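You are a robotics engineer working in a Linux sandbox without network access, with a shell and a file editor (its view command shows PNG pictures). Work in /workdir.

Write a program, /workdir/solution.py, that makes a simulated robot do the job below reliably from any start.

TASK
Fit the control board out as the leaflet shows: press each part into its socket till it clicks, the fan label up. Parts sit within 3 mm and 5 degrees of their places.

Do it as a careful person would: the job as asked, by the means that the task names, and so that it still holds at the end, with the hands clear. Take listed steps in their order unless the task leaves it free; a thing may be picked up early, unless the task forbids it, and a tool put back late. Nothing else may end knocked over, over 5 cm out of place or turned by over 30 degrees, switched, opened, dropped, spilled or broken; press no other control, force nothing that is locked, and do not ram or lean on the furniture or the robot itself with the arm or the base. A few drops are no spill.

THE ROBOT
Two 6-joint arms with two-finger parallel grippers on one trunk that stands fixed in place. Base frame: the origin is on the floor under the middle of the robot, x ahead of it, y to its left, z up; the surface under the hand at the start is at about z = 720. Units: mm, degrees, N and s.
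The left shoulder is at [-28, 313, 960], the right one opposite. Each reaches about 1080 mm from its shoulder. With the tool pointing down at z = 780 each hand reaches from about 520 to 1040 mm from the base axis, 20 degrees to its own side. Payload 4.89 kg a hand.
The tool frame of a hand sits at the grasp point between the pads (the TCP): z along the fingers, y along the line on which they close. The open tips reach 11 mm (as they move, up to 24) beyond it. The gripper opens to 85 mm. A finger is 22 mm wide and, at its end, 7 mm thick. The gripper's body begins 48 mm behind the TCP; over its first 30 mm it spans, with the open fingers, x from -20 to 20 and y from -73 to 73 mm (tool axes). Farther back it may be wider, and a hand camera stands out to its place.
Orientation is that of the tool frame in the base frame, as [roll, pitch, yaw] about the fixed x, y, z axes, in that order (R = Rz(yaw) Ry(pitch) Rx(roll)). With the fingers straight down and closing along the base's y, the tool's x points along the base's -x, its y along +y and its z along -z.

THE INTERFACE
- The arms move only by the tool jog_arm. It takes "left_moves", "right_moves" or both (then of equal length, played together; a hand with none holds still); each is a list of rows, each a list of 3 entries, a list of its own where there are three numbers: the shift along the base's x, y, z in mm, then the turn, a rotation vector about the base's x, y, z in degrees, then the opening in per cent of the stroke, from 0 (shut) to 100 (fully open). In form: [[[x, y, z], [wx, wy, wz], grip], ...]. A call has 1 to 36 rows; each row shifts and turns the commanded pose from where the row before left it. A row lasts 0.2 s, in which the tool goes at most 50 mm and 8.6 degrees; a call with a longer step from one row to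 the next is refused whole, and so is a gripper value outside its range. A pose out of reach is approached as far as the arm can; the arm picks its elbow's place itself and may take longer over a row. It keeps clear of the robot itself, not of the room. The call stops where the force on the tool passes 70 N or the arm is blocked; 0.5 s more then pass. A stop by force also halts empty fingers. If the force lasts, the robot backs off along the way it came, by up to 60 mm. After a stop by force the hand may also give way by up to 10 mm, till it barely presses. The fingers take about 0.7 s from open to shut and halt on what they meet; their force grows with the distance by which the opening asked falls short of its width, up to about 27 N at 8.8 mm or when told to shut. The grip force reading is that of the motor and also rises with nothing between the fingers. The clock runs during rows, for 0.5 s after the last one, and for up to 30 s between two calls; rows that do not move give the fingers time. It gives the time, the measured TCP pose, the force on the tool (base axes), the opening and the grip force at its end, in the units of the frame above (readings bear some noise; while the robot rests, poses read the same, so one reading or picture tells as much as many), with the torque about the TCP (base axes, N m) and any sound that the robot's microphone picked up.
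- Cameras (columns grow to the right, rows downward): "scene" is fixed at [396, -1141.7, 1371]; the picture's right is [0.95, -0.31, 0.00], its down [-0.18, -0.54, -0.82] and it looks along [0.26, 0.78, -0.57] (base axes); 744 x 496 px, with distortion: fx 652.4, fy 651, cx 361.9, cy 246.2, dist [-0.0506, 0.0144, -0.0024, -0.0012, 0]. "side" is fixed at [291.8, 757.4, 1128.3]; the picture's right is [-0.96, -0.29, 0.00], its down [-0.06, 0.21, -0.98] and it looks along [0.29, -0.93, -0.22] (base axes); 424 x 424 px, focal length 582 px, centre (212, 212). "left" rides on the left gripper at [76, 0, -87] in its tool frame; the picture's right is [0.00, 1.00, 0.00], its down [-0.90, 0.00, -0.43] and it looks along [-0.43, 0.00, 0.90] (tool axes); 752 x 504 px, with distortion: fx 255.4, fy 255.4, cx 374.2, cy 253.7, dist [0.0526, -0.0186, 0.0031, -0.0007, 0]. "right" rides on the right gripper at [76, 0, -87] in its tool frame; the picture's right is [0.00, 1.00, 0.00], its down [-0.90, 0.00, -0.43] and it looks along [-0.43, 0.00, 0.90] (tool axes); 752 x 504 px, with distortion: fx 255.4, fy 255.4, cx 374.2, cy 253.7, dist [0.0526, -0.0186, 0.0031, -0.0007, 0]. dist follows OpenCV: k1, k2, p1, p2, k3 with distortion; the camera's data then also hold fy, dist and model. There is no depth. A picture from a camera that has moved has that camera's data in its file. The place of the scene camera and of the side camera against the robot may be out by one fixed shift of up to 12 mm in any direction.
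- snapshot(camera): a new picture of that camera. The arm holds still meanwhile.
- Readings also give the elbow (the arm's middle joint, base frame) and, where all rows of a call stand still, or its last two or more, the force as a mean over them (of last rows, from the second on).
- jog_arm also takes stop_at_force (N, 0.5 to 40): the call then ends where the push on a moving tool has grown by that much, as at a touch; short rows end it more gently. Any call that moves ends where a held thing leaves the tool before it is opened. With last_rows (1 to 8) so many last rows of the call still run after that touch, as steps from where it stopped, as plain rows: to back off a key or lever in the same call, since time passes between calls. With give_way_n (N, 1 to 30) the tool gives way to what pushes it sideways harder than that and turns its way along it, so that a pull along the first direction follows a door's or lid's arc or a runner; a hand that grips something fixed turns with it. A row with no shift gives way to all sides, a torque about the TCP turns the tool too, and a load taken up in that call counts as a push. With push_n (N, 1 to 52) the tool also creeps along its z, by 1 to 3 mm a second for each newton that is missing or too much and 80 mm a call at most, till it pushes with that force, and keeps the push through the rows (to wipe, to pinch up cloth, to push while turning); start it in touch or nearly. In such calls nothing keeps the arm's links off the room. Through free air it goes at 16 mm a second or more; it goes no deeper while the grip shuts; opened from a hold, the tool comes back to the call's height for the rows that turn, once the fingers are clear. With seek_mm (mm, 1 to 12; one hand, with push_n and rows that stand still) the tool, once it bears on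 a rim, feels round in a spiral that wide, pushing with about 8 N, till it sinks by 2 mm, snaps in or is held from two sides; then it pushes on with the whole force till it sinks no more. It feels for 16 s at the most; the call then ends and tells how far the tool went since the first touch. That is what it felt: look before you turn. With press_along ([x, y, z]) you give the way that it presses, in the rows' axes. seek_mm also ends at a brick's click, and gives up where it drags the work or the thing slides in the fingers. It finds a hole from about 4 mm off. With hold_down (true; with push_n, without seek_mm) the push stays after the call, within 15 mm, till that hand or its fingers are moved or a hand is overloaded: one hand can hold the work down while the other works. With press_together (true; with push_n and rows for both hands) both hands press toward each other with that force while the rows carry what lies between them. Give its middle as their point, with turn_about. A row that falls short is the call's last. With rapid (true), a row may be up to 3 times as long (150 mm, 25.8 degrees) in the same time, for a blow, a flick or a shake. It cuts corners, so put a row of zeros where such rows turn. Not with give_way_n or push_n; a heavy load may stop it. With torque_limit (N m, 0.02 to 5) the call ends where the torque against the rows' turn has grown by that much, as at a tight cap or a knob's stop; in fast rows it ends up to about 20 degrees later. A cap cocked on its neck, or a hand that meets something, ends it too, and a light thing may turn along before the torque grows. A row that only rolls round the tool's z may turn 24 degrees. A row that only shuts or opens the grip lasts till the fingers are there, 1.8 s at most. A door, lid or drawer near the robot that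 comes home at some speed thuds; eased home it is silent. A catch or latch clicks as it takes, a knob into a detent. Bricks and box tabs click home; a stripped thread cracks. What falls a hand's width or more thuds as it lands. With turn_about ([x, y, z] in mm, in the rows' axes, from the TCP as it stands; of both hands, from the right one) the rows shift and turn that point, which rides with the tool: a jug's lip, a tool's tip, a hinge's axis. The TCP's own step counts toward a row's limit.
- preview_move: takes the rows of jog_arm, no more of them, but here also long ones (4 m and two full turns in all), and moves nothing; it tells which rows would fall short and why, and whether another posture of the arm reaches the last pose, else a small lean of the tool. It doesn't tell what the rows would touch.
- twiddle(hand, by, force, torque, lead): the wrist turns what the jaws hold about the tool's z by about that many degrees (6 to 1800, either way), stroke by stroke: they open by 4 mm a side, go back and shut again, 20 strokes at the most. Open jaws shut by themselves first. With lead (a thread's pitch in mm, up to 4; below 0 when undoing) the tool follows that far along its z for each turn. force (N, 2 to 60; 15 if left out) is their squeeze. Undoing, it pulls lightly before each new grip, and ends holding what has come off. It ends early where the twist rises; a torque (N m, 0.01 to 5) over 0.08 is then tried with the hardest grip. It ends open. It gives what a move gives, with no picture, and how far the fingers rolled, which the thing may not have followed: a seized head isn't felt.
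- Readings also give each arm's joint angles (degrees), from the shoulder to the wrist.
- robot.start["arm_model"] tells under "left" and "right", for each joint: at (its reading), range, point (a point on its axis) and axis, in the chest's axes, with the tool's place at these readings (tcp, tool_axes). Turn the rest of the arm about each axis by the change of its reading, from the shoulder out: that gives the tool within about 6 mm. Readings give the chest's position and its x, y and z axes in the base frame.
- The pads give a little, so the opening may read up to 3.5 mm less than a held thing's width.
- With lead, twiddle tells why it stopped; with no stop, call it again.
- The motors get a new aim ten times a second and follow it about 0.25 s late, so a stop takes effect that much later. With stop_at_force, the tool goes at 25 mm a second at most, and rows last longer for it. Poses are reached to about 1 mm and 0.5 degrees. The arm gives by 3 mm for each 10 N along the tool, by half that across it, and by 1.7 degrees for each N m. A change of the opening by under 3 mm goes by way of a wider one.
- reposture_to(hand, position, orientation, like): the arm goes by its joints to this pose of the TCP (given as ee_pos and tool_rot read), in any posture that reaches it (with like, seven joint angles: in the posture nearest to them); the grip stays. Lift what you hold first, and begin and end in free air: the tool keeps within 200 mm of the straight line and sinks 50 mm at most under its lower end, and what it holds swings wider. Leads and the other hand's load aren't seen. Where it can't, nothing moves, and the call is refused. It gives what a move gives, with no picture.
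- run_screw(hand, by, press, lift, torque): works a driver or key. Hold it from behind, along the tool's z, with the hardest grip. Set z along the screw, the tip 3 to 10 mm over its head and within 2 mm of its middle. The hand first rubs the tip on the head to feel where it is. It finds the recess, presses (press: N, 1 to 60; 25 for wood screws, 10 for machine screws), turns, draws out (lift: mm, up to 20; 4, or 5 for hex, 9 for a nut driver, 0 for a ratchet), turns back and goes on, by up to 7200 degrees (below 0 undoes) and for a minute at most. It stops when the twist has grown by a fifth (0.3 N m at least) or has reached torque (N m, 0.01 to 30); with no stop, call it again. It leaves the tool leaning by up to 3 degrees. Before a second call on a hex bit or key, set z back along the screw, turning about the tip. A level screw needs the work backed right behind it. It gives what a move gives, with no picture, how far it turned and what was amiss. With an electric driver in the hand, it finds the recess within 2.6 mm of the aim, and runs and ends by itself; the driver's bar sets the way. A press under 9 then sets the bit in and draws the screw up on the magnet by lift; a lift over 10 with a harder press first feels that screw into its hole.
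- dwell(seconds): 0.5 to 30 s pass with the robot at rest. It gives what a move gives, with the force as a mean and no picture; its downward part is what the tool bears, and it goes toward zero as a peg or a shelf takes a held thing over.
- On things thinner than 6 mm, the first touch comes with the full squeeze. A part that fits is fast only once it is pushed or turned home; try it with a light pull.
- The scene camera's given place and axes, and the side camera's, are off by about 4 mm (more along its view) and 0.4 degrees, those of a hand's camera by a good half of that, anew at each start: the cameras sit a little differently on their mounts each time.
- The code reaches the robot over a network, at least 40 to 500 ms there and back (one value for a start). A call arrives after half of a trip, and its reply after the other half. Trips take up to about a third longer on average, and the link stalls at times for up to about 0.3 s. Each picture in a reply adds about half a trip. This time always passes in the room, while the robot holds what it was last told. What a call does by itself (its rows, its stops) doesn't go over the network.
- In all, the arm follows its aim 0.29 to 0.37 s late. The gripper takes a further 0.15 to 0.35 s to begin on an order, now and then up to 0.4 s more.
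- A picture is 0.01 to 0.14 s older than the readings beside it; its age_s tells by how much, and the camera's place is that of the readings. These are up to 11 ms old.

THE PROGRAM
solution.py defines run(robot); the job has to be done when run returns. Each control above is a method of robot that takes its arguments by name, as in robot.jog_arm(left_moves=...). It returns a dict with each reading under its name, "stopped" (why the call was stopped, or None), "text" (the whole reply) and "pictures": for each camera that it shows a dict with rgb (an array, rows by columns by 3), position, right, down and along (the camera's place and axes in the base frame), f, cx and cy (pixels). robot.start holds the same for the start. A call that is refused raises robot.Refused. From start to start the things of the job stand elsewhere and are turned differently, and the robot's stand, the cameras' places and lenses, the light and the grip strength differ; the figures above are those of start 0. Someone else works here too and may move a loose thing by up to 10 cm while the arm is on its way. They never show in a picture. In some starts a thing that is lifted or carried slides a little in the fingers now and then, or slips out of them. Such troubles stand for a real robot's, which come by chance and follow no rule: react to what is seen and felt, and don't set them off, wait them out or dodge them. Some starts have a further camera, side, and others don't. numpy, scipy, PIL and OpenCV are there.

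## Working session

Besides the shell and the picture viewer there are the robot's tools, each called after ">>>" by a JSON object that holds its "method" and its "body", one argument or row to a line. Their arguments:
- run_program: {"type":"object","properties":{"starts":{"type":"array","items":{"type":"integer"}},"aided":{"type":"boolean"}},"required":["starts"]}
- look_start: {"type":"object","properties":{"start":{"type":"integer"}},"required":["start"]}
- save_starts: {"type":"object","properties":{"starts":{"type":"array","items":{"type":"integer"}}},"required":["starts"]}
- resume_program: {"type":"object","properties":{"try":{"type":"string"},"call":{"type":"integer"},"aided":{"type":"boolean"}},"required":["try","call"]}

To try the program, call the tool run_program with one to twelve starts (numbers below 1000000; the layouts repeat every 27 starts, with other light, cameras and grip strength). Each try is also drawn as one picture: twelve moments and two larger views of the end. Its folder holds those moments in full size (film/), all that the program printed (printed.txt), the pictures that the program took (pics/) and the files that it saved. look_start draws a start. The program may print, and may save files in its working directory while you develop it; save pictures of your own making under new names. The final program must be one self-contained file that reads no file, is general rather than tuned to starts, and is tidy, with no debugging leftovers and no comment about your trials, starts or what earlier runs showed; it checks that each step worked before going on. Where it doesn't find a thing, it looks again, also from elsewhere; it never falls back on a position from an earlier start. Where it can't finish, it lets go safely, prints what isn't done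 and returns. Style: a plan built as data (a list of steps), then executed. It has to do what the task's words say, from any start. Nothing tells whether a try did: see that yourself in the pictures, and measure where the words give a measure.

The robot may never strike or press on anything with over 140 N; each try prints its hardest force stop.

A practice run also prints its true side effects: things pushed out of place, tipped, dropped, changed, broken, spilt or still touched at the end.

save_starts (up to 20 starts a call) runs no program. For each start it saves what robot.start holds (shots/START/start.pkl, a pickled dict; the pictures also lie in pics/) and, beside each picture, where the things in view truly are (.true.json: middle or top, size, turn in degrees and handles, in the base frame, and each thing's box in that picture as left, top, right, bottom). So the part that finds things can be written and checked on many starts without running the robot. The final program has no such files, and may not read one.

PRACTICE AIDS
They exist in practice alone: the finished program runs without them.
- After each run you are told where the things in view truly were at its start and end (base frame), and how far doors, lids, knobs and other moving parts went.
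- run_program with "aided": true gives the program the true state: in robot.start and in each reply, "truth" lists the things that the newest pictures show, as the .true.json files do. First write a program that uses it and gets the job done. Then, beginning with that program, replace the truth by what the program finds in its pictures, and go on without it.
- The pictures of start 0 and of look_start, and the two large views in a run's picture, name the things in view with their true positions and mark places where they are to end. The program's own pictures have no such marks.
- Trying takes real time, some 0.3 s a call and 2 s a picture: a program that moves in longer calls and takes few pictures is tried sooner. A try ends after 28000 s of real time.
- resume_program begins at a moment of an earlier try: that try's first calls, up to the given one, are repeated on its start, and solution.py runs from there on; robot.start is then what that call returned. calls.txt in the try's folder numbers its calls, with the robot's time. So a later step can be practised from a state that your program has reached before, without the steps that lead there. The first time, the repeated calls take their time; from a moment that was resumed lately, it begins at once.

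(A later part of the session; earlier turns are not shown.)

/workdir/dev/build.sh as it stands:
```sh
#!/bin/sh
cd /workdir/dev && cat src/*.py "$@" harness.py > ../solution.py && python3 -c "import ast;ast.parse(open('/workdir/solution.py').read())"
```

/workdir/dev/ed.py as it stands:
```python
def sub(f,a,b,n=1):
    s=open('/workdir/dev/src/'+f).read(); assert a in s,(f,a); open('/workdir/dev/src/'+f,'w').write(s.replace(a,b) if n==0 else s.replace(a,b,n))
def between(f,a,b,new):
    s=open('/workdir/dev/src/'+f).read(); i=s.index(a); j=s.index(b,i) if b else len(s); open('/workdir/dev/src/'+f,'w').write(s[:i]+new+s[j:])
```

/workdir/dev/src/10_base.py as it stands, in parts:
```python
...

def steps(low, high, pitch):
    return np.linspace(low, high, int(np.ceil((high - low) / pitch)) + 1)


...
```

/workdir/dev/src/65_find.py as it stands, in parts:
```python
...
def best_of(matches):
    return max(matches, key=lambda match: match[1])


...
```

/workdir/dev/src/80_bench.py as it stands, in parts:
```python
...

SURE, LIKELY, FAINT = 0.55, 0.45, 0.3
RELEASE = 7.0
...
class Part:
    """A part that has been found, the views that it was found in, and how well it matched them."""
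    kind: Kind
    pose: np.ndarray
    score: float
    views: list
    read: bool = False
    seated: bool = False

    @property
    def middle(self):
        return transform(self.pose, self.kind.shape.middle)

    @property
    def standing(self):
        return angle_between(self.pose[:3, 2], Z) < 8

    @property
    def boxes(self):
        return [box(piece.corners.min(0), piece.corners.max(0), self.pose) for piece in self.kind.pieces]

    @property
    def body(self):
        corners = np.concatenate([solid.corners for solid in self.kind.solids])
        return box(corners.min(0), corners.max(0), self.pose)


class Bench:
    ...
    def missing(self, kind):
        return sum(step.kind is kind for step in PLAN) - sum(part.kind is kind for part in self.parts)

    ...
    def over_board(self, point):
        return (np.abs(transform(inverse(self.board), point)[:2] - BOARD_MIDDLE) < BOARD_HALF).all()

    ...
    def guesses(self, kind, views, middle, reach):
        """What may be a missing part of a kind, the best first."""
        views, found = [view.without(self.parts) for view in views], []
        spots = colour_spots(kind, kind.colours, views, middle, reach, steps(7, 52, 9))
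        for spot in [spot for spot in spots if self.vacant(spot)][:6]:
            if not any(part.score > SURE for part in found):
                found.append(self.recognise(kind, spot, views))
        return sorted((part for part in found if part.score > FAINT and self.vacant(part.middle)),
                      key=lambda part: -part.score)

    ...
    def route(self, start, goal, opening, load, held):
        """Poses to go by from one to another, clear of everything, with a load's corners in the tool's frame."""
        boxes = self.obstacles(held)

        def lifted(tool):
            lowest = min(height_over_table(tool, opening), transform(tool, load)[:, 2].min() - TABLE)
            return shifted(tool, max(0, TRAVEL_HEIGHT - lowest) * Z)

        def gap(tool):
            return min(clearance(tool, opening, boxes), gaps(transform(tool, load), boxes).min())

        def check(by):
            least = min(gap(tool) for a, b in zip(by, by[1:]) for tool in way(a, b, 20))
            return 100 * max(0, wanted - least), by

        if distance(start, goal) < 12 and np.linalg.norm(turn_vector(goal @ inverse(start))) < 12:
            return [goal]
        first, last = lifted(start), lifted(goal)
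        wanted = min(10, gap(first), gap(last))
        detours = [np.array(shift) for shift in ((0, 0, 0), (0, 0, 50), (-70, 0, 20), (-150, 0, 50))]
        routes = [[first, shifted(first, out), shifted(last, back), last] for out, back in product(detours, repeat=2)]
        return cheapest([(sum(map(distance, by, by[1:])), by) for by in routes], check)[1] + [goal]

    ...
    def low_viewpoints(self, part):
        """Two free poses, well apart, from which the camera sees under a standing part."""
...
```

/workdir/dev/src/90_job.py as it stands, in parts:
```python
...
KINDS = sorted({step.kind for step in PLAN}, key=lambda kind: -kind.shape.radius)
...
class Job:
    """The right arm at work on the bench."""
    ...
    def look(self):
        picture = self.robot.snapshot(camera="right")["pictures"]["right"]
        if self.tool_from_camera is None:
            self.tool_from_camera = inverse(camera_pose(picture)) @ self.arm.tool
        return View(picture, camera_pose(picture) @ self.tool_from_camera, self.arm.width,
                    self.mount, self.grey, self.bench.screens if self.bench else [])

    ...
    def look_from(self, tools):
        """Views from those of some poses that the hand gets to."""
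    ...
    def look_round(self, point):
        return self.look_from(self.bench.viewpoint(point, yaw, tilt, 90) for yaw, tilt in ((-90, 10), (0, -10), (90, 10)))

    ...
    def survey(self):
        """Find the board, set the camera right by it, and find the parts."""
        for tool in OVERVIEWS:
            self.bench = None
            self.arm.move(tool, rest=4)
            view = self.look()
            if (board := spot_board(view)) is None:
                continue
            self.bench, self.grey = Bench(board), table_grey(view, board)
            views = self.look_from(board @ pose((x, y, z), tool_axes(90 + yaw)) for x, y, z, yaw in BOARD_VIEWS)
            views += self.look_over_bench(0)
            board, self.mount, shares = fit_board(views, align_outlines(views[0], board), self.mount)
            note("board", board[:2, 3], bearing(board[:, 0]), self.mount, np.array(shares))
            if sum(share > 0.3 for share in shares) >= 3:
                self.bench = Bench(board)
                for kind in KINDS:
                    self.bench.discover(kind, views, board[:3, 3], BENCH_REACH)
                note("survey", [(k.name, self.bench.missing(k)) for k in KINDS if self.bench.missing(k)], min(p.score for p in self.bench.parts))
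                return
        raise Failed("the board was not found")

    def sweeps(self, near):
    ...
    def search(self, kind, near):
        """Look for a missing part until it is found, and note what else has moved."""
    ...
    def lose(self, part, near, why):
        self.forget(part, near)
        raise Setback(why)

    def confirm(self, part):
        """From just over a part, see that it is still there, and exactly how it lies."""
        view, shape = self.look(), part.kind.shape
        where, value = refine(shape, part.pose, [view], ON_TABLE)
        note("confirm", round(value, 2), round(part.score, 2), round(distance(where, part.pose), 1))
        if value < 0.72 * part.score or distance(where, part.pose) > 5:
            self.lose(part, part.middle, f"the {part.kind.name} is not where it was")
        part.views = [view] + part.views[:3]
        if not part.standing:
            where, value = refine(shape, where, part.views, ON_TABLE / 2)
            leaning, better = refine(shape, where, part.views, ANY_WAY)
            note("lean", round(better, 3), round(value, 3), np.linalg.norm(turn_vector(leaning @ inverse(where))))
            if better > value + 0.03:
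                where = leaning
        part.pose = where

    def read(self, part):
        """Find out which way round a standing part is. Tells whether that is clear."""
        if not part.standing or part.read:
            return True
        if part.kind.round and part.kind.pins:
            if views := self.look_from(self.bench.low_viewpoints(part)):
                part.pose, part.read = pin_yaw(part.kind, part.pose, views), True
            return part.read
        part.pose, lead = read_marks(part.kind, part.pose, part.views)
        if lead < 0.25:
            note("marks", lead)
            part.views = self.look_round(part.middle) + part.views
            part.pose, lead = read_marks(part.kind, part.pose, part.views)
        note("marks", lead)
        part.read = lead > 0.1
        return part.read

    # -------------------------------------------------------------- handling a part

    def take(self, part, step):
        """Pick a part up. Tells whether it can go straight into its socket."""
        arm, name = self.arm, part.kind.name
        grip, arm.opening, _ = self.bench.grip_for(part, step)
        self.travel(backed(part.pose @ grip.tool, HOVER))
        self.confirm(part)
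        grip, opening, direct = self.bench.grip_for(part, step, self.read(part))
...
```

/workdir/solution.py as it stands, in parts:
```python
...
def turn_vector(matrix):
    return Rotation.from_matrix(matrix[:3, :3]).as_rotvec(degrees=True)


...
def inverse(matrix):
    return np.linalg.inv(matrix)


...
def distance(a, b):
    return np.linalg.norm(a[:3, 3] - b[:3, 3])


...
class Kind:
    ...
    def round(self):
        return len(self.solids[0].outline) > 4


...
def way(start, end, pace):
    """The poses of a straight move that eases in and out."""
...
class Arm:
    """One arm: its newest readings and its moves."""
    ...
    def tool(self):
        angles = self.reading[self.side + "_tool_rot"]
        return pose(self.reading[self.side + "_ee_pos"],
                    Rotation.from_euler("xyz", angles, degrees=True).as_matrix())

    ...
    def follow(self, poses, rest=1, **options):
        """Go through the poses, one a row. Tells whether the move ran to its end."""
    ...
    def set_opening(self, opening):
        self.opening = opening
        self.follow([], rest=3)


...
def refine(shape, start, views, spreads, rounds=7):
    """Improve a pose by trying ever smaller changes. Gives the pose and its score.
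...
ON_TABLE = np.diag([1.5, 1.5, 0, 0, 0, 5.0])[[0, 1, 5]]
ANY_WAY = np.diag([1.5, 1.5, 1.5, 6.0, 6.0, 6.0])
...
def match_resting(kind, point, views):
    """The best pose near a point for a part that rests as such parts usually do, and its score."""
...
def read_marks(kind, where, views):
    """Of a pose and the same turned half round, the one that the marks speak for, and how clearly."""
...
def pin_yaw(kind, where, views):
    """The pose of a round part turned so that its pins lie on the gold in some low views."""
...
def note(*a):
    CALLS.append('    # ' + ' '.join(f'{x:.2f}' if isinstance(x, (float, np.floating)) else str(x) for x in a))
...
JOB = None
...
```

View /workdir/pics/t.png

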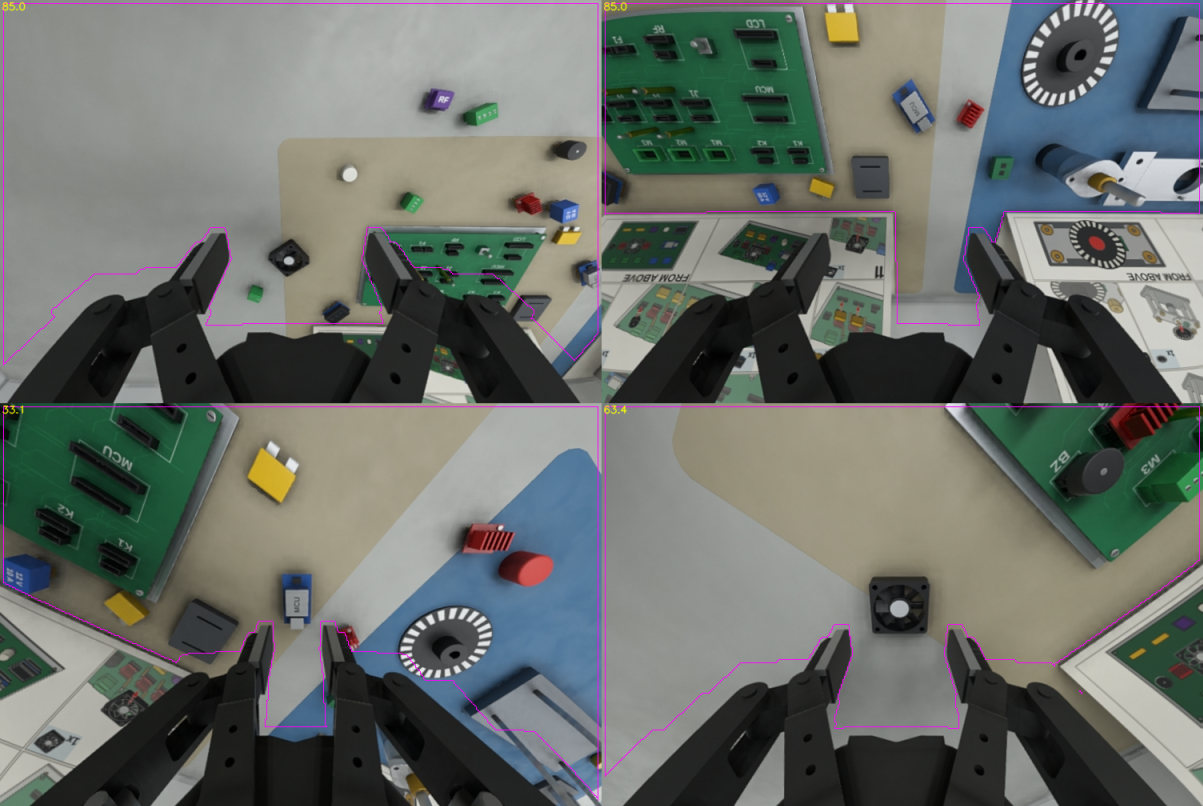

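```bash
cd /workdir/dev; python3 - <<'E'
from ed import *
sub('80_bench.py','SURE, LIKELY, FAINT = 0.55,','SURE, LIKELY, FAINT = 0.52,')
sub('80_bench.py','    read: bool = False\n','')
sub('80_bench.py','if not any(part.score > SURE for part in found):','if not any(part.score > SURE + 0.05 for part in found):')
between('90_job.py','    def confirm(','    # -------------------------------------------------------------- handling','''    def confirm(self, part):
        """From just over a part, see that it is still there, and exactly how it lies."""
        view, kind = self.look(), part.kind
        where, value = refine(kind.shape, part.pose, [view], ON_TABLE)
        note("confirm", round(value, 2), round(part.score, 2), round(distance(where, part.pose), 1))
        if value < 0.72 * part.score or distance(where, part.pose) > 5:
            self.lose(part, part.middle, f"the {kind.name} is not where it was")
        part.views = [view] + part.views[:3]
        matches = [refine(kind.shape, where, part.views, ON_TABLE / 2)]
        if not self.bench.over_board(part.middle):
            matches.append(match_resting(kind, part.middle, part.views, [kind.usual]))
        if not part.standing:
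            leaning, value = refine(kind.shape, where, part.views, ANY_WAY)
            matches.append((leaning, value - 0.03))
        note("matches", *[f"{s:.3f}/{np.linalg.norm(turn_vector(w @ inverse(where))):.0f}" for w, s in matches])
        part.pose = refine(kind.shape, best_of(matches)[0], [view], ON_TABLE / 2)[0]

    def read(self, part):
        """Find out which way round a standing part is. Tells whether that is clear."""
        if not part.standing:
            return True
        if part.kind.round and part.kind.pins:
            if views := self.look_from(self.bench.low_viewpoints(part)):
                part.pose = pin_yaw(part.kind, part.pose, views)
            return bool(views)
        part.pose, lead = read_marks(part.kind, part.pose, part.views)
        if lead < 0.25:
            note("marks", lead)
            part.views = self.look_round(part.middle) + part.views
            part.pose, lead = read_marks(part.kind, part.pose, part.views)
        note("marks", lead)
        return lead > 0.1

''')
sub('90_job.py','''for k in KINDS if self.bench.missing(k)], min(p.score for p in self.bench.parts))
''','''for k in KINDS if self.bench.missing(k)], min(p.score for p in self.bench.parts))
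                for kind in filter(self.bench.missing, KINDS):
                    self.search(kind, None)
''')
E
cat > t_chaos.py <<'E'


# ---- practice only: drop each part once on its way
import random as _random, os as _os
TRIES = 8
_rng = _random.Random(CHAOS_SEED); _todo = {}
_move = Arm.move
def _chaos_move(self, *goals, pace=45.0, rest=1, **options):
    if pace == 32 and JOB.held and _todo.pop('drop', None):
        poses = [p for a, b in zip((self.tool,) + goals, goals) for p in way(a, b, pace)]
        k = min(len(poses), max(1, int(len(poses) * _rng.uniform(0.15, 1.15)))); keep = self.opening
        self.follow(poses[:k], 0); self.opening = keep + 14
        self.follow(poses[k:k + 4], 2); self.set_opening(keep); self.follow([], 2)
        note('chaos drop', self.tool[:3, 3]); return False
    return _move(self, *goals, pace=pace, rest=rest, **options)
Arm.move = _chaos_move
_do = Job.do
def _chaos_do(self, step):
    _todo['drop'] = _rng.random() < CHAOS_P
    return _do(self, step)
Job.do = _chaos_do
E
cat > chaos.sh <<'E'
#!/bin/sh
# chaos.sh seed p
cd /workdir/dev; (echo; echo "CHAOS_SEED, CHAOS_P = $1, $2"; cat t_chaos.py) > /tmp/chaos.py; ./build.sh /tmp/chaos.py
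E
chmod +x chaos.sh; ./chaos.sh 1 1.0; python3 -m pyflakes ../solution.py 2>/dev/null | head
```

```text
(no output)
```

>>> {"method": "run_program", "body": {
  "starts": [2],
  "aided": true
}}

```text
start 2: the program ran to its end; ended at 2309 s after 904 calls; force stops 0; side effects: none; picture: runs/018_start2/film.png
truly, at the start (base frame, mm): controller module middle [747.0, -149.0, 729.0], turned 122.0 degrees; motor driver middle [752.0, -261.0, 731.0], turned 92.0 degrees; motor driver middle [629.0, -361.0, 731.0], turned -149.0 degrees; motor driver middle [580.0, -516.0, 731.0], turned -45.0 degrees; relay middle [605.0, -453.0, 732.0], turned -97.0 degrees; relay middle [851.0, -510.0, 732.0], turned -88.0 degrees; terminal plug middle [751.0, -612.0, 731.0], turned 164.0 degrees; terminal plug middle [534.0, -611.0, 731.0], turned 98.0 degrees; terminal plug middle [776.0, -739.0, 731.0], turned 118.0 degrees; fuse middle [628.0, -210.0, 724.0], turned 132.0 degrees; fuse middle [838.0, -619.0, 724.0], turned -52.0 degrees; display module middle [848.0, -188.0, 729.0], turned 127.0 degrees; radio module middle [520.0, -555.0, 729.0], turned -33.0 degrees; buzzer middle [764.0, -680.0, 730.0], turned -74.0 degrees; push-on knob middle [645.0, -258.0, 728.0], turned 175.0 degrees; cooling fan middle [550.0, -366.0, 727.0], turned 163.0 degrees
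truly, at the end (base frame, mm): controller module middle [737.0, -361.0, 743.0], turned -90.0 degrees; motor driver middle [739.0, -436.0, 745.0], turned -89.0 degrees; motor driver middle [739.0, -476.0, 745.0], turned -90.0 degrees; motor driver middle [739.0, -516.0, 745.0], turned -90.0 degrees; relay middle [789.0, -342.0, 746.0], turned -90.0 degrees; relay middle [789.0, -383.0, 746.0], turned -90.0 degrees; terminal plug middle [787.0, -476.0, 744.0], turned 90.0 degrees; terminal plug middle [787.0, -516.0, 744.0], turned 90.0 degrees; terminal plug middle [787.0, -436.0, 744.0], turned 90.0 degrees; fuse middle [683.0, -490.0, 747.0], turned 90.0 degrees; fuse middle [683.0, -536.0, 747.0], turned -90.0 degrees; display module middle [685.0, -351.0, 743.0], turned -90.0 degrees; radio module middle [683.0, -444.0, 742.0], turned -90.0 degrees; buzzer middle [741.0, -550.0, 744.0], turned 87.0 degrees; push-on knob middle [683.0, -402.0, 748.0], turned -178.0 degrees; cooling fan middle [739.0, -476.0, 769.0], turned -180.0 degrees
real 1435 cpu 268 | controller slipped; motor driver slipped; motor driver slipped; motor driver slipped; relay slipped; relay slipped; terminal plug slipped; terminal plug slipped; terminal plug slipped; fuse slipped; a move was refused (row 1 steps farther than a row can; nothing moved); a move was refused (row 1 steps farther than a row can; nothing moved); radio slipped; radio slipped; buzzer slipped; knob slipped; fan slipped
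```

```bash
cd /workdir/dev; grep -E "^    #" ../runs/018_start2/trace.txt | grep -v "marks\|closed\|slipped" | cut -c7-130 | awk '{printf "%s%s", $0, (/^seated/||/^setback/||/^put/||/^chaos/||/^survey/)?"\n":" | "}' | sed 's/  */ /g; s/\[ /[/g; s/ \]/]/g' | cut -c1-420; grep -B6 "was refused" ../runs/018_start2/trace.txt | cut -c1-250
```

```text
board [733.28 -445.36] -89.94 [0.88 -1.16 0.68 -0.19 0.07 0.26] [0.46 0.46 0.48 0.03 0.24 0.08 0.52 0.13 0.41 0.17] | survey [('motor driver', 1)] 0.56
rediscover motor driver | guess [628.76 -360.96 731.5] 0.55 | found motor driver [629.13 -361.1 731.5] tilt 0.01 0.60 | == MCU | confirm 0.73 0.61 0.40 | matches 0.660/0 0.660/0 | take controller [746.64 -148.57 729.5] w 20.00 33.00 tilt 0.00 True True | hold 0.57 0.64 [-0.88 -0. -0.24] -1.40 | chaos drop [738.4 -362.1 791.2]
rediscover controller | guess [737.7 -359.17 749.24] 0.64 | found controller [737.7 -359.17 749.24] tilt 10.99 0.64 | confirm 0.64 0.64 0.90 | matches 0.661/0 0.636/1 | take controller [737.72 -360.02 749.24] w 20.00 33.00 tilt 10.99 True True | hold 0.48 0.55 [-0.69 0. 0.37] 2.67 | hold 0.62 0.64 [-1.2 -0. 0.95] -1.68 | pressed [0.78 -0.03 -0.59] True | seated 0.65 0.15
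== J1 | confirm 0.55 0.56 0.20 | matches 0.569/0 0.577/179 | take motor driver [580.11 -515.7 731.5] w 20.08 33.08 tilt 0.00 True True | hold 0.51 0.54 [-0.69 -0. 1.12] 6.05 | chaos drop [670.5 -470.1 820.4]
rediscover motor driver | guess [628.91 -471.17 731.52] 0.64 | found motor driver [628.86 -471.22 731.52] tilt 179.82 0.64 | confirm 0.63 0.69 0.10 | matches 0.683/0 0.682/0 | take motor driver [751.34 -260.66 731.5] w 20.08 33.08 tilt 0.00 True True | hold 0.50 0.54 [-1.04 0. 1.22] 3.26 | hold 0.50 0.51 [-1.43 -0. -0.09] 0.70 | pressed [0.29 0.18 0.69] True | seated 0.56 0.67
== J2 | confirm 0.60 0.60 0.30 | matches 0.607/0 0.608/1 | take motor driver [628.79 -361.09 731.5] w 20.00 33.00 tilt 0.00 True True | hold 0.52 0.51 [-1.53 0. 1.08] -3.54 | chaos drop [726.3 -460.9 823.1]
rediscover motor driver | guess [695.44 -430.4 743.18] 0.66 | found motor driver [695.68 -430.49 742.9] tilt 1.40 0.65 | confirm 0.55 0.65 0.50 | matches 0.656/1 | take motor driver [695.23 -430.37 742.9] w 20.00 33.00 tilt 1.40 True True | hold 0.45 0.60 [-1.55 0. -0.01] -0.55 | hold 0.54 0.54 [-0.57 -0. 1.1] 0.11 | pressed [0.34 -0.91 -0.3] True | seated 0.56 0.34
== J3 | confirm 0.58 0.64 0.30 | matches 0.628/2 0.474/180 0.610/4 | take motor driver [629.09 -471.4 731.52] w 24.00 37.00 tilt 29.82 False True | hold 0.57 0.57 [-0.16 0. -0.3] -1.00 | put down [581.07 -675.31 746.11] 41.44 part tilt 108.56
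chaos drop [581.8 -676.3 760.7]
rediscover motor driver | guess [535.58 -641.6 731.59] 0.54 | found motor driver [535.54 -641.82 731.59] tilt 98.49 0.59 | confirm 0.62 0.59 0.20 | matches 0.604/0 0.398/177 0.575/1 | take motor driver [535.57 -641.74 731.59] w 13.00 17.50 tilt 45.99 False True | hold 0.54 0.65 [-1.43 0. 1.14] -0.38 | put down [614.16 -694.41 754.82] 52.50 part tilt 0.00
rediscover motor driver | guess [593.7 -682.72 731.5] 0.57 | found motor driver [593.7 -682.72 731.5] tilt 0.01 0.57 | confirm 0.60 0.57 0.20 | matches 0.574/0 0.582/179 | take motor driver [593.78 -682.05 731.5] w 20.08 33.08 tilt 0.00 True True | hold 0.50 0.54 [0.16 -0. 1.06] 1.39 | hold 0.46 0.52 [-1.91 0. 1.81] -6.59 | pressed [0.39 0.49 0.4] True | seated 0.61 0.12
== K1 | confirm 0.70 0.68 0.30 | matches 0.695/0 0.695/0 | take relay [604.62 -452.81 732.5] w 24.00 37.00 tilt 0.00 True True | hold 0.62 0.64 [-2.22 -0. 3.11] 3.05 | chaos drop [613.3 -446.9 821.5]
rediscover relay | guess [604.67 -452.93 732.5] 0.70 | found relay [604.67 -452.93 732.5] tilt 0.01 0.70 | confirm 0.70 0.70 0.20 | matches 0.713/0 0.713/0 | take relay [604.91 -453. 732.5] w 24.00 37.00 tilt 0.00 True True | hold 0.62 0.65 [-1.87 -0. 3.15] 3.90 | hold 0.53 0.55 [-0.46 0. 0.78] 11.06 | pressed [0.4 0.43 -0.3] True | seated 0.62 0.26
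== K2 | confirm 0.70 0.68 0.40 | matches 0.692/1 0.692/1 | take relay [850.48 -509.71 732.5] w 19.00 32.00 tilt 0.00 True True | hold 0.57 0.67 [-3.15 0. 2.98] 2.19 | chaos drop [787.2 -383.7 822.]
rediscover relay | guess [857.45 -444.03 729.5] 0.67 | found relay [857.36 -444.04 729.5] tilt 90.00 0.64 | confirm 0.74 0.64 0.70 | matches 0.668/1 0.418/172 0.639/1 | take relay [857.76 -443.87 729.5] w 24.00 37.00 tilt 37.50 False True | hold 0.60 0.67 [-0.66 -0. 1.93] 6.42 | put down [610.47 -692.28 747.51] 52.50 part tilt 0.01
rediscover relay | guess [592.82 -681.46 732.5] 0.69 | found relay [592.82 -681.46 732.5] tilt 0.01 0.69 | confirm 0.71 0.69 0.10 | matches 0.703/0 0.703/0 | take relay [592.82 -681.56 732.5] w 19.00 32.00 tilt 0.00 True True | hold 0.59 0.69 [-3.34 -0. 3.66] -2.70 | hold 0.53 0.55 [0.32 0. -0.38] 5.15 | pressed [-0.35 -0.03 0.3] True | seated 0.60 0.45
== M1 | confirm 0.68 0.70 0.70 | matches 0.698/1 0.699/1 | take terminal plug [775.9 -737.89 731.] w 16.00 29.00 tilt 0.00 True True | hold 0.43 0.65 [-2.07 0. 0.88] 1.66 | chaos drop [775.7 -725.2 818.2]
rediscover terminal plug | guess [776.31 -737.16 731.] 0.68 | found terminal plug [776.31 -737.16 731.] tilt 0.01 0.68 | confirm 0.69 0.68 0.20 | matches 0.692/0 0.692/0 | take terminal plug [776.3 -736.9 731.] w 16.00 29.00 tilt 0.01 True True | hold 0.45 0.64 [-1.56 -0. 0.8] 1.61 | hold 0.48 0.54 [-0.47 0. 2.13] 1.40 | pressed [0.13 -0.01 1.1] True | seated 0.72 0.42
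== M2 | confirm 0.64 0.67 3.90 | matches 0.578/5 0.599/11 | take terminal plug [534.74 -607.78 731.] w 16.00 29.00 tilt 0.00 True True | hold 0.64 0.65 [-1.29 0. 1.67] -2.36 | chaos drop [787.3 -474.1 790.2]
rediscover terminal plug | guess [866.17 -526.46 728.] 0.67 | found terminal plug [866.1 -526.31 728.] tilt 90.00 0.69 | confirm 0.65 0.68 0.10 | matches 0.681/1 0.681/1 | take terminal plug [750.45 -611.77 731.] w 16.00 29.00 tilt 0.00 True True | hold 0.61 0.66 [-1.96 -0. 1.97] 1.15 | hold 0.54 0.57 [0.27 -0. 0.24] 1.39 | pressed [-0.25 0.2 0.] True | seated 0.70 0.23
== M3 | confirm 0.67 0.69 0.40 | matches 0.696/1 0.581/90 0.675/3 | take terminal plug [865.54 -526.19 728.] w 22.19 35.19 tilt 0.00 False False | hold 0.56 0.64 [-1.63 -0. 0.95] 1.20 | put down [593.53 -682.49 748.18] 0.00 part tilt 90.00
chaos drop [593.6 -682.5 762.6]
rediscover terminal plug | guess [597.22 -681.88 728.] 0.67 | found terminal plug [597.22 -681.88 728.] tilt 90.00 0.67 | confirm 0.74 0.67 0.20 | matches 0.700/0 0.482/176 0.677/1 | take terminal plug [597.16 -681.72 728.] w 22.00 35.00 tilt 37.50 False True | hold 0.70 0.75 [-2.12 -0. 2.54] 1.06 | put down [611.52 -692.89 746.94] 52.50 part tilt 0.01
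rediscover terminal plug | guess [594.44 -681.49 731.] 0.66 | found terminal plug [594.44 -681.49 731.] tilt 0.01 0.66 | confirm 0.66 0.66 0.40 | matches 0.670/1 0.669/1 | take terminal plug [594.1 -681.33 731.] w 16.00 29.00 tilt 0.01 True True | hold 0.45 0.67 [-2.92 -0. 1.97] 0.57 | hold 0.51 0.62 [1.68 -0. -0.92] -0.13 | pressed [-0.4 -0.28 1.7] True | seated 0.70 0.21
== F1 | confirm 0.66 0.66 0.80 | matches 0.667/0 0.667/0 0.641/3 | take fuse [837.97 -618.79 724.5] w 28.50 41.50 tilt 52.50 True True | hold 0.56 0.59 [-0.34 -0. 0.11] 10.93 | chaos drop [801. -612.3 812.]
rediscover fuse | guess [852.28 -614.01 724.5] 0.67 | found fuse [852.26 -614.08 724.5] tilt 90.00 0.70 | confirm 0.69 0.66 0.00 | matches 0.679/0 0.679/0 0.647/2 | take fuse [626.92 -209.41 724.5] w 28.50 41.50 tilt 45.00 True True | hold 0.60 0.61 [-0.78 -0. 0.28] -2.31 | hold 0.34 0.35 [0.88 -0. -1.34] 0.55 | pressed [-0.3 -0.56 0.15] True | seated 0.45 1.01
== F2 | confirm 0.67 0.70 0.10 | matches 0.697/0 0.697/0 0.664/1 | take fuse [852.18 -614.38 724.5] w 28.50 41.50 tilt 0.00 False True | hold 0.36 0.48 [3.37 0. -0.53] -6.61 | put down [593.53 -682.5 747.16] 0.00 part tilt 90.00
setback a move was refused (row 1 steps farther than a row can; nothing moved)
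rediscover fuse | guess [801.85 -626.74 724.5] 0.69 | found fuse [801.76 -626.68 724.5] tilt 90.00 0.69 | confirm 0.66 0.69 0.30 | matches 0.686/0 0.685/180 0.660/1 | take fuse [801.52 -626.65 724.5] w 28.50 41.50 tilt 0.00 False True | hold 0.49 0.56 [-2.44 -0. 3.15] -1.86 | put down [593.53 -682.5 747.16] 0.00 part tilt 90.00
rediscover fuse | guess [593.69 -682.54 724.5] 0.70 | found fuse [593.69 -682.54 724.5] tilt 90.00 0.70 | confirm 0.70 0.70 0.50 | matches 0.707/0 0.697/180 0.667/1 | take fuse [594.02 -682.93 724.5] w 28.50 41.50 tilt 52.50 True True | hold 0.69 0.69 [0.21 0. -0.47] 2.14 | hold 0.56 0.55 [-0.95 -0. 1.11] 4.40 | pressed [0.13 -0. 0.32] True | seated 0.66 0.36
== LCD | confirm 0.75 0.71 0.40 | matches 0.736/1 0.736/1 | take display [848.57 -187.85 729.5] w 24.00 37.00 tilt 0.00 True True | hold 0.70 0.72 [-1.26 0. 2.14] 2.32 | setback a move was refused (row 1 steps farther than a row can; nothing moved)
rediscover display | guess [848.85 -186.91 729.5] 0.75 | found display [849.22 -186.8 729.5] tilt 0.01 0.76 | confirm 0.75 0.76 0.40 | matches 0.767/0 0.768/0 | take display [848.83 -186.69 729.5] w 24.00 37.00 tilt 0.00 True True | hold 0.69 0.72 [-1.44 0. 1.39] 1.83 | hold 0.67 0.68 [-0.59 0. 0.47] 3.43 | pressed [0.11 0.01 -0.] True | seated 0.61 0.24
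== RF | confirm 0.69 0.68 0.10 | matches 0.691/1 0.691/1 | take radio [520.1 -554.17 729.5] w 16.00 29.00 tilt 0.00 True True | hold 0.61 0.68 [-2.63 -0. 3.11] 3.14 | chaos drop [663. -457.3 816.]
rediscover radio | guess [614.79 -491.47 729.5] 0.65 | found radio [614.92 -491.54 729.5] tilt 0.01 0.69 | confirm 0.69 0.69 0.10 | matches 0.698/0 0.698/0 | take radio [614.88 -491.57 729.5] w 18.00 31.00 tilt 0.01 True True | hold 0.55 0.61 [-3.26 -0. 3.85] -0.38 | rediscover radio | guess [620.83 -488.7 729.5] 0.65 | found radio [620.89 -488.66 729.5] tilt 0.01 0.69 | confirm 0.69 0.69 0.30 | matches 0.697/0 0.697
== BZ | confirm 0.80 0.76 0.30 | matches 0.784/2 0.784/0 | take buzzer [763.37 -679.38 730.55] w 21.89 34.89 tilt 0.00 True True | hold 0.68 0.73 [-2.28 0. 2.84] 4.61 | chaos drop [753. -622.4 816.2]
rediscover buzzer | guess [716.84 -630.12 730.56] 0.74 | found buzzer [717.16 -630.19 730.56] tilt 179.82 0.75 | confirm 0.66 0.75 0.70 | matches 0.724/2 0.489/180 0.704/1 | take buzzer [717.8 -630.52 730.56] w 21.91 34.91 tilt 0.00 False False | hold 0.60 0.64 [-0.84 -0. 1.88] -5.30 | put down [593.52 -682.51 747.5] 0.00 part tilt 179.82
rediscover buzzer | guess [593.89 -682.18 730.56] 0.75 | found buzzer [593.89 -682.18 730.56] tilt 179.82 0.75 | confirm 0.69 0.75 1.60 | matches 0.738/1 0.422/180 0.713/3 | take buzzer [595.5 -682.1 730.56] w 21.89 34.89 tilt 37.50 False True | hold 0.53 0.60 [-3.69 0. 4.6] -2.30 | put down [603.98 -696.12 744.15] 52.50 part tilt 90.00
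rediscover buzzer | guess [586.94 -688.27 730.33] 0.70 | found buzzer [586.94 -688.27 730.33] tilt 94.14 0.70 | confirm 0.78 0.70 1.70 | matches 0.748/0 0.415/97 0.711/3 | take buzzer [587.73 -688.89 730.33] w 21.89 34.89 tilt 41.64 False True | hold 0.62 0.80 [-2.45 0. 2.62] 5.60 | put down [606.43 -697.21 745.57] 52.50 part tilt 0.01
rediscover buzzer | guess [591.92 -681.99 730.55] 0.78 | found buzzer [591.92 -681.99 730.55] tilt 0.01 0.78 | confirm 0.79 0.78 0.50 | matches 0.792/1 0.788/4 | take buzzer [591.45 -681.78 730.55] w 21.89 34.89 tilt 0.01 True True | hold 0.66 0.75 [-3.05 0. 2.48] -2.60 | hold 0.69 0.69 [-0.66 0. 1.16] 0.70 | pressed [0.36 0.5 0.7] True | seated 0.62 0.33
== the shaft | confirm 0.74 0.73 0.90 | matches 0.730/1 0.730/1 | take knob [644.24 -257.06 728.55] w 19.43 32.43 tilt 0.00 True True | hold 0.51 0.52 [-1.71 -0. 1.64] 5.44 | chaos drop [685.6 -402. 811.1]
rediscover knob | guess [673.7 -363.11 759.55] 0.80 | found knob [673.63 -363.12 759.56] tilt 0.36 0.83 | confirm 0.84 0.83 0.30 | matches 0.863/2 | take knob [673.77 -363.32 759.56] w 19.43 32.43 tilt 0.36 True True | hold 0.61 0.64 [-2.47 0. 2.37] 5.76 | hold 0.58 0.59 [-0.22 0. -0.03] -2.47 | pressed [-0.02 -0.29 -0.69] True | seated 0.83 0.45
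== the posts | confirm 0.76 0.79 0.40 | matches 0.795/0 0.795/0 | take fan [549.59 -365.57 727.05] w 50.00 63.00 tilt 0.00 True True | hold 0.68 0.75 [-2.33 0. 2.22] -2.11 | chaos drop [657. -427.9 808.8]
rediscover fan | guess [593.99 -391.49 727.05] 0.72 | found fan [593.99 -391.49 727.05] tilt 0.01 0.73 | confirm 0.77 0.73 0.20 | matches 0.749/0 0.751/90 | take fan [593.84 -391.4 727.05] w 50.00 63.00 tilt 0.00 True True | hold 0.68 0.75 [-2.83 0. 2.53] -1.53 | hold 0.67 0.68 [0.78 -0. -0.4] 1.95 | pressed [0.84 0.44 0.] True | seated 0.61 0.17
534 t=1359.2 [852.4, -614.3, 746.6] [-179.9, -0.2, -149.6] F[-0.2, -0.2, -0.4] w29.1   
535 picture 145
    # hold 0.36 0.48 [ 3.37  0.   -0.53] -6.61
536 t=1361.1 [852.2, -614.3, 758.4] [-179.9, -0.2, -149.6] F[-0.9, 0.1, -0.3] w29.1   
    # put down [ 593.53 -682.5   747.16] 0.00 part tilt 90.00
537 t=1364.9 [696.8, -658.1, 810.2] [179.6, 0.3, 174.0] F[0.0, 0.0, -0.5] w25.5  stopped in row 14 (right hand): the held thing left the tool; the commanded pose is now the measured one 
    # setback a move was refused (row 1 steps farther than a row can; nothing moved)
--
    # closed 24.10
596 t=1519.3 [848.8, -187.7, 755.6] [-179.8, 0.4, 127.3] F[-0.5, -0.3, 0.2] w24.1   
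597 picture 162
    # hold 0.70 0.72 [-1.26  0.    2.14] 2.32
598 t=1521.1 [848.4, -186.9, 767.7] [-179.8, 0.4, 127.3] F[-0.7, -0.5, -0.4] w24.1   
599 t=1524.0 [827.1, -208.5, 820.8] [180.0, 0.1, 146.8] F[0.1, 0.8, 0.7] w20.1  stopped in row 11 (right hand): the held thing left the tool; the commanded pose is now the measured one 
    # setback a move was refused (row 1 steps farther than a row can; nothing moved)
```

View /workdir/runs/018_start2/film.png

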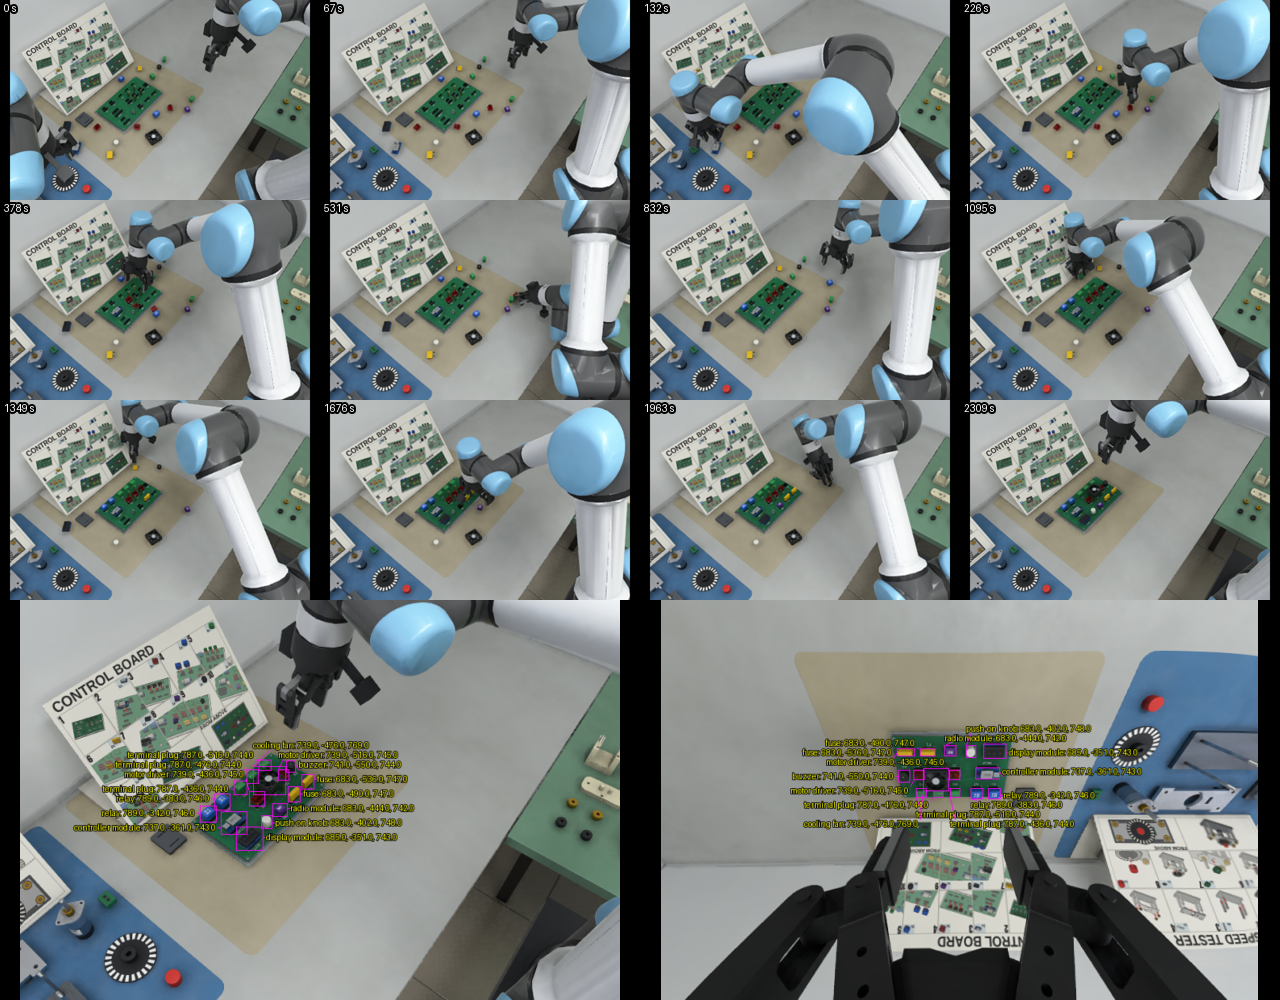

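```bash
cd /workdir/dev; python3 - <<'E'
from ed import *
sub('90_job.py','''        part.views = [view] + part.views[:3]
''','''        unmoved = distance(where, part.pose) < 2.5 and angle_from(where, part.pose) < 6
        part.views = [view] + (part.views[:3] if unmoved else [])
''')
sub('10_base.py','def steps(','''def angle_from(a, b):
    return np.linalg.norm(turn_vector(a[:3, :3] @ b[:3, :3].T))


def steps(''')
sub('80_bench.py','np.linalg.norm(turn_vector(goal @ inverse(start))) < 12','angle_from(start, goal) < 12')
s=open('t_chaos.py').read()
s=s.replace("self.follow(poses[:k], 0); self.opening = keep + 14","if not self.follow(poses[:k], 0): return False\n        self.opening = keep + 14")
open('t_chaos.py','w').write(s)
E
cat > sum.sh <<'E'
#!/bin/sh
# sum.sh run [from to] : compact notes
awk -v a="== ${2:-}" -v b="== ${3:-zzz}" 'BEGIN{f=(a=="== ")} index($0,a){f=1} f&&index($0,b){exit} f' /workdir/runs/$1/trace.txt | grep -E "^    #" | grep -v "${X:-marks\|closed\|rediscover}" | cut -c7-130 | awk '{printf "%s%s", $0, (/^seated/||/^setback/||/^put/||/^chaos/||/^survey/)?"\n":" | "}' | sed 's/  */ /g; s/\[ /[/g; s/ \]/]/g; s/\(\.[0-9]\)[0-9]\([] ]\)/\1\2/g' | cut -c1-${W:-420}
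E
cat > stat.py <<'E'
import sys,re,glob
for r in sys.argv[1:]:
  for d in sorted(glob.glob(f'/workdir/runs/{r}*')):
    t=open(d+'/trace.txt').read(); N=[l[6:] for l in t.split('\n') if l.startswith('    # ')]
    f=lambda p:[l for l in N if l.startswith(p)]
    seated=[float(l.split()[1]) for l in f('seated')]; off=[float(l.split()[2]) for l in f('seated')]
    conf=[float(l.split()[1])/float(l.split()[2]) for l in f('confirm')]
    marks=[float(l.split()[1]) for l in f('marks')]
    print(d.split('/')[-1],'seated',len(seated),'min %.2f off %.1f'%(min(seated),max(off)),'| takes',len(f('take')),'puts',len(f('put')),'noclick',sum('False' in l for l in f('pressed')),
      '| conf',[round(c,2) for c in sorted(conf)[:2]],'marks',sorted(marks)[:2],'|',f('survey')[0][7:],'| leant' if 'leant' in t else '', '| blocked' if 'blocked' in t else '', '| reach' if 'reach' in t else '')
E
chmod +x sum.sh; ./build.sh
```

```text
(no output)
```

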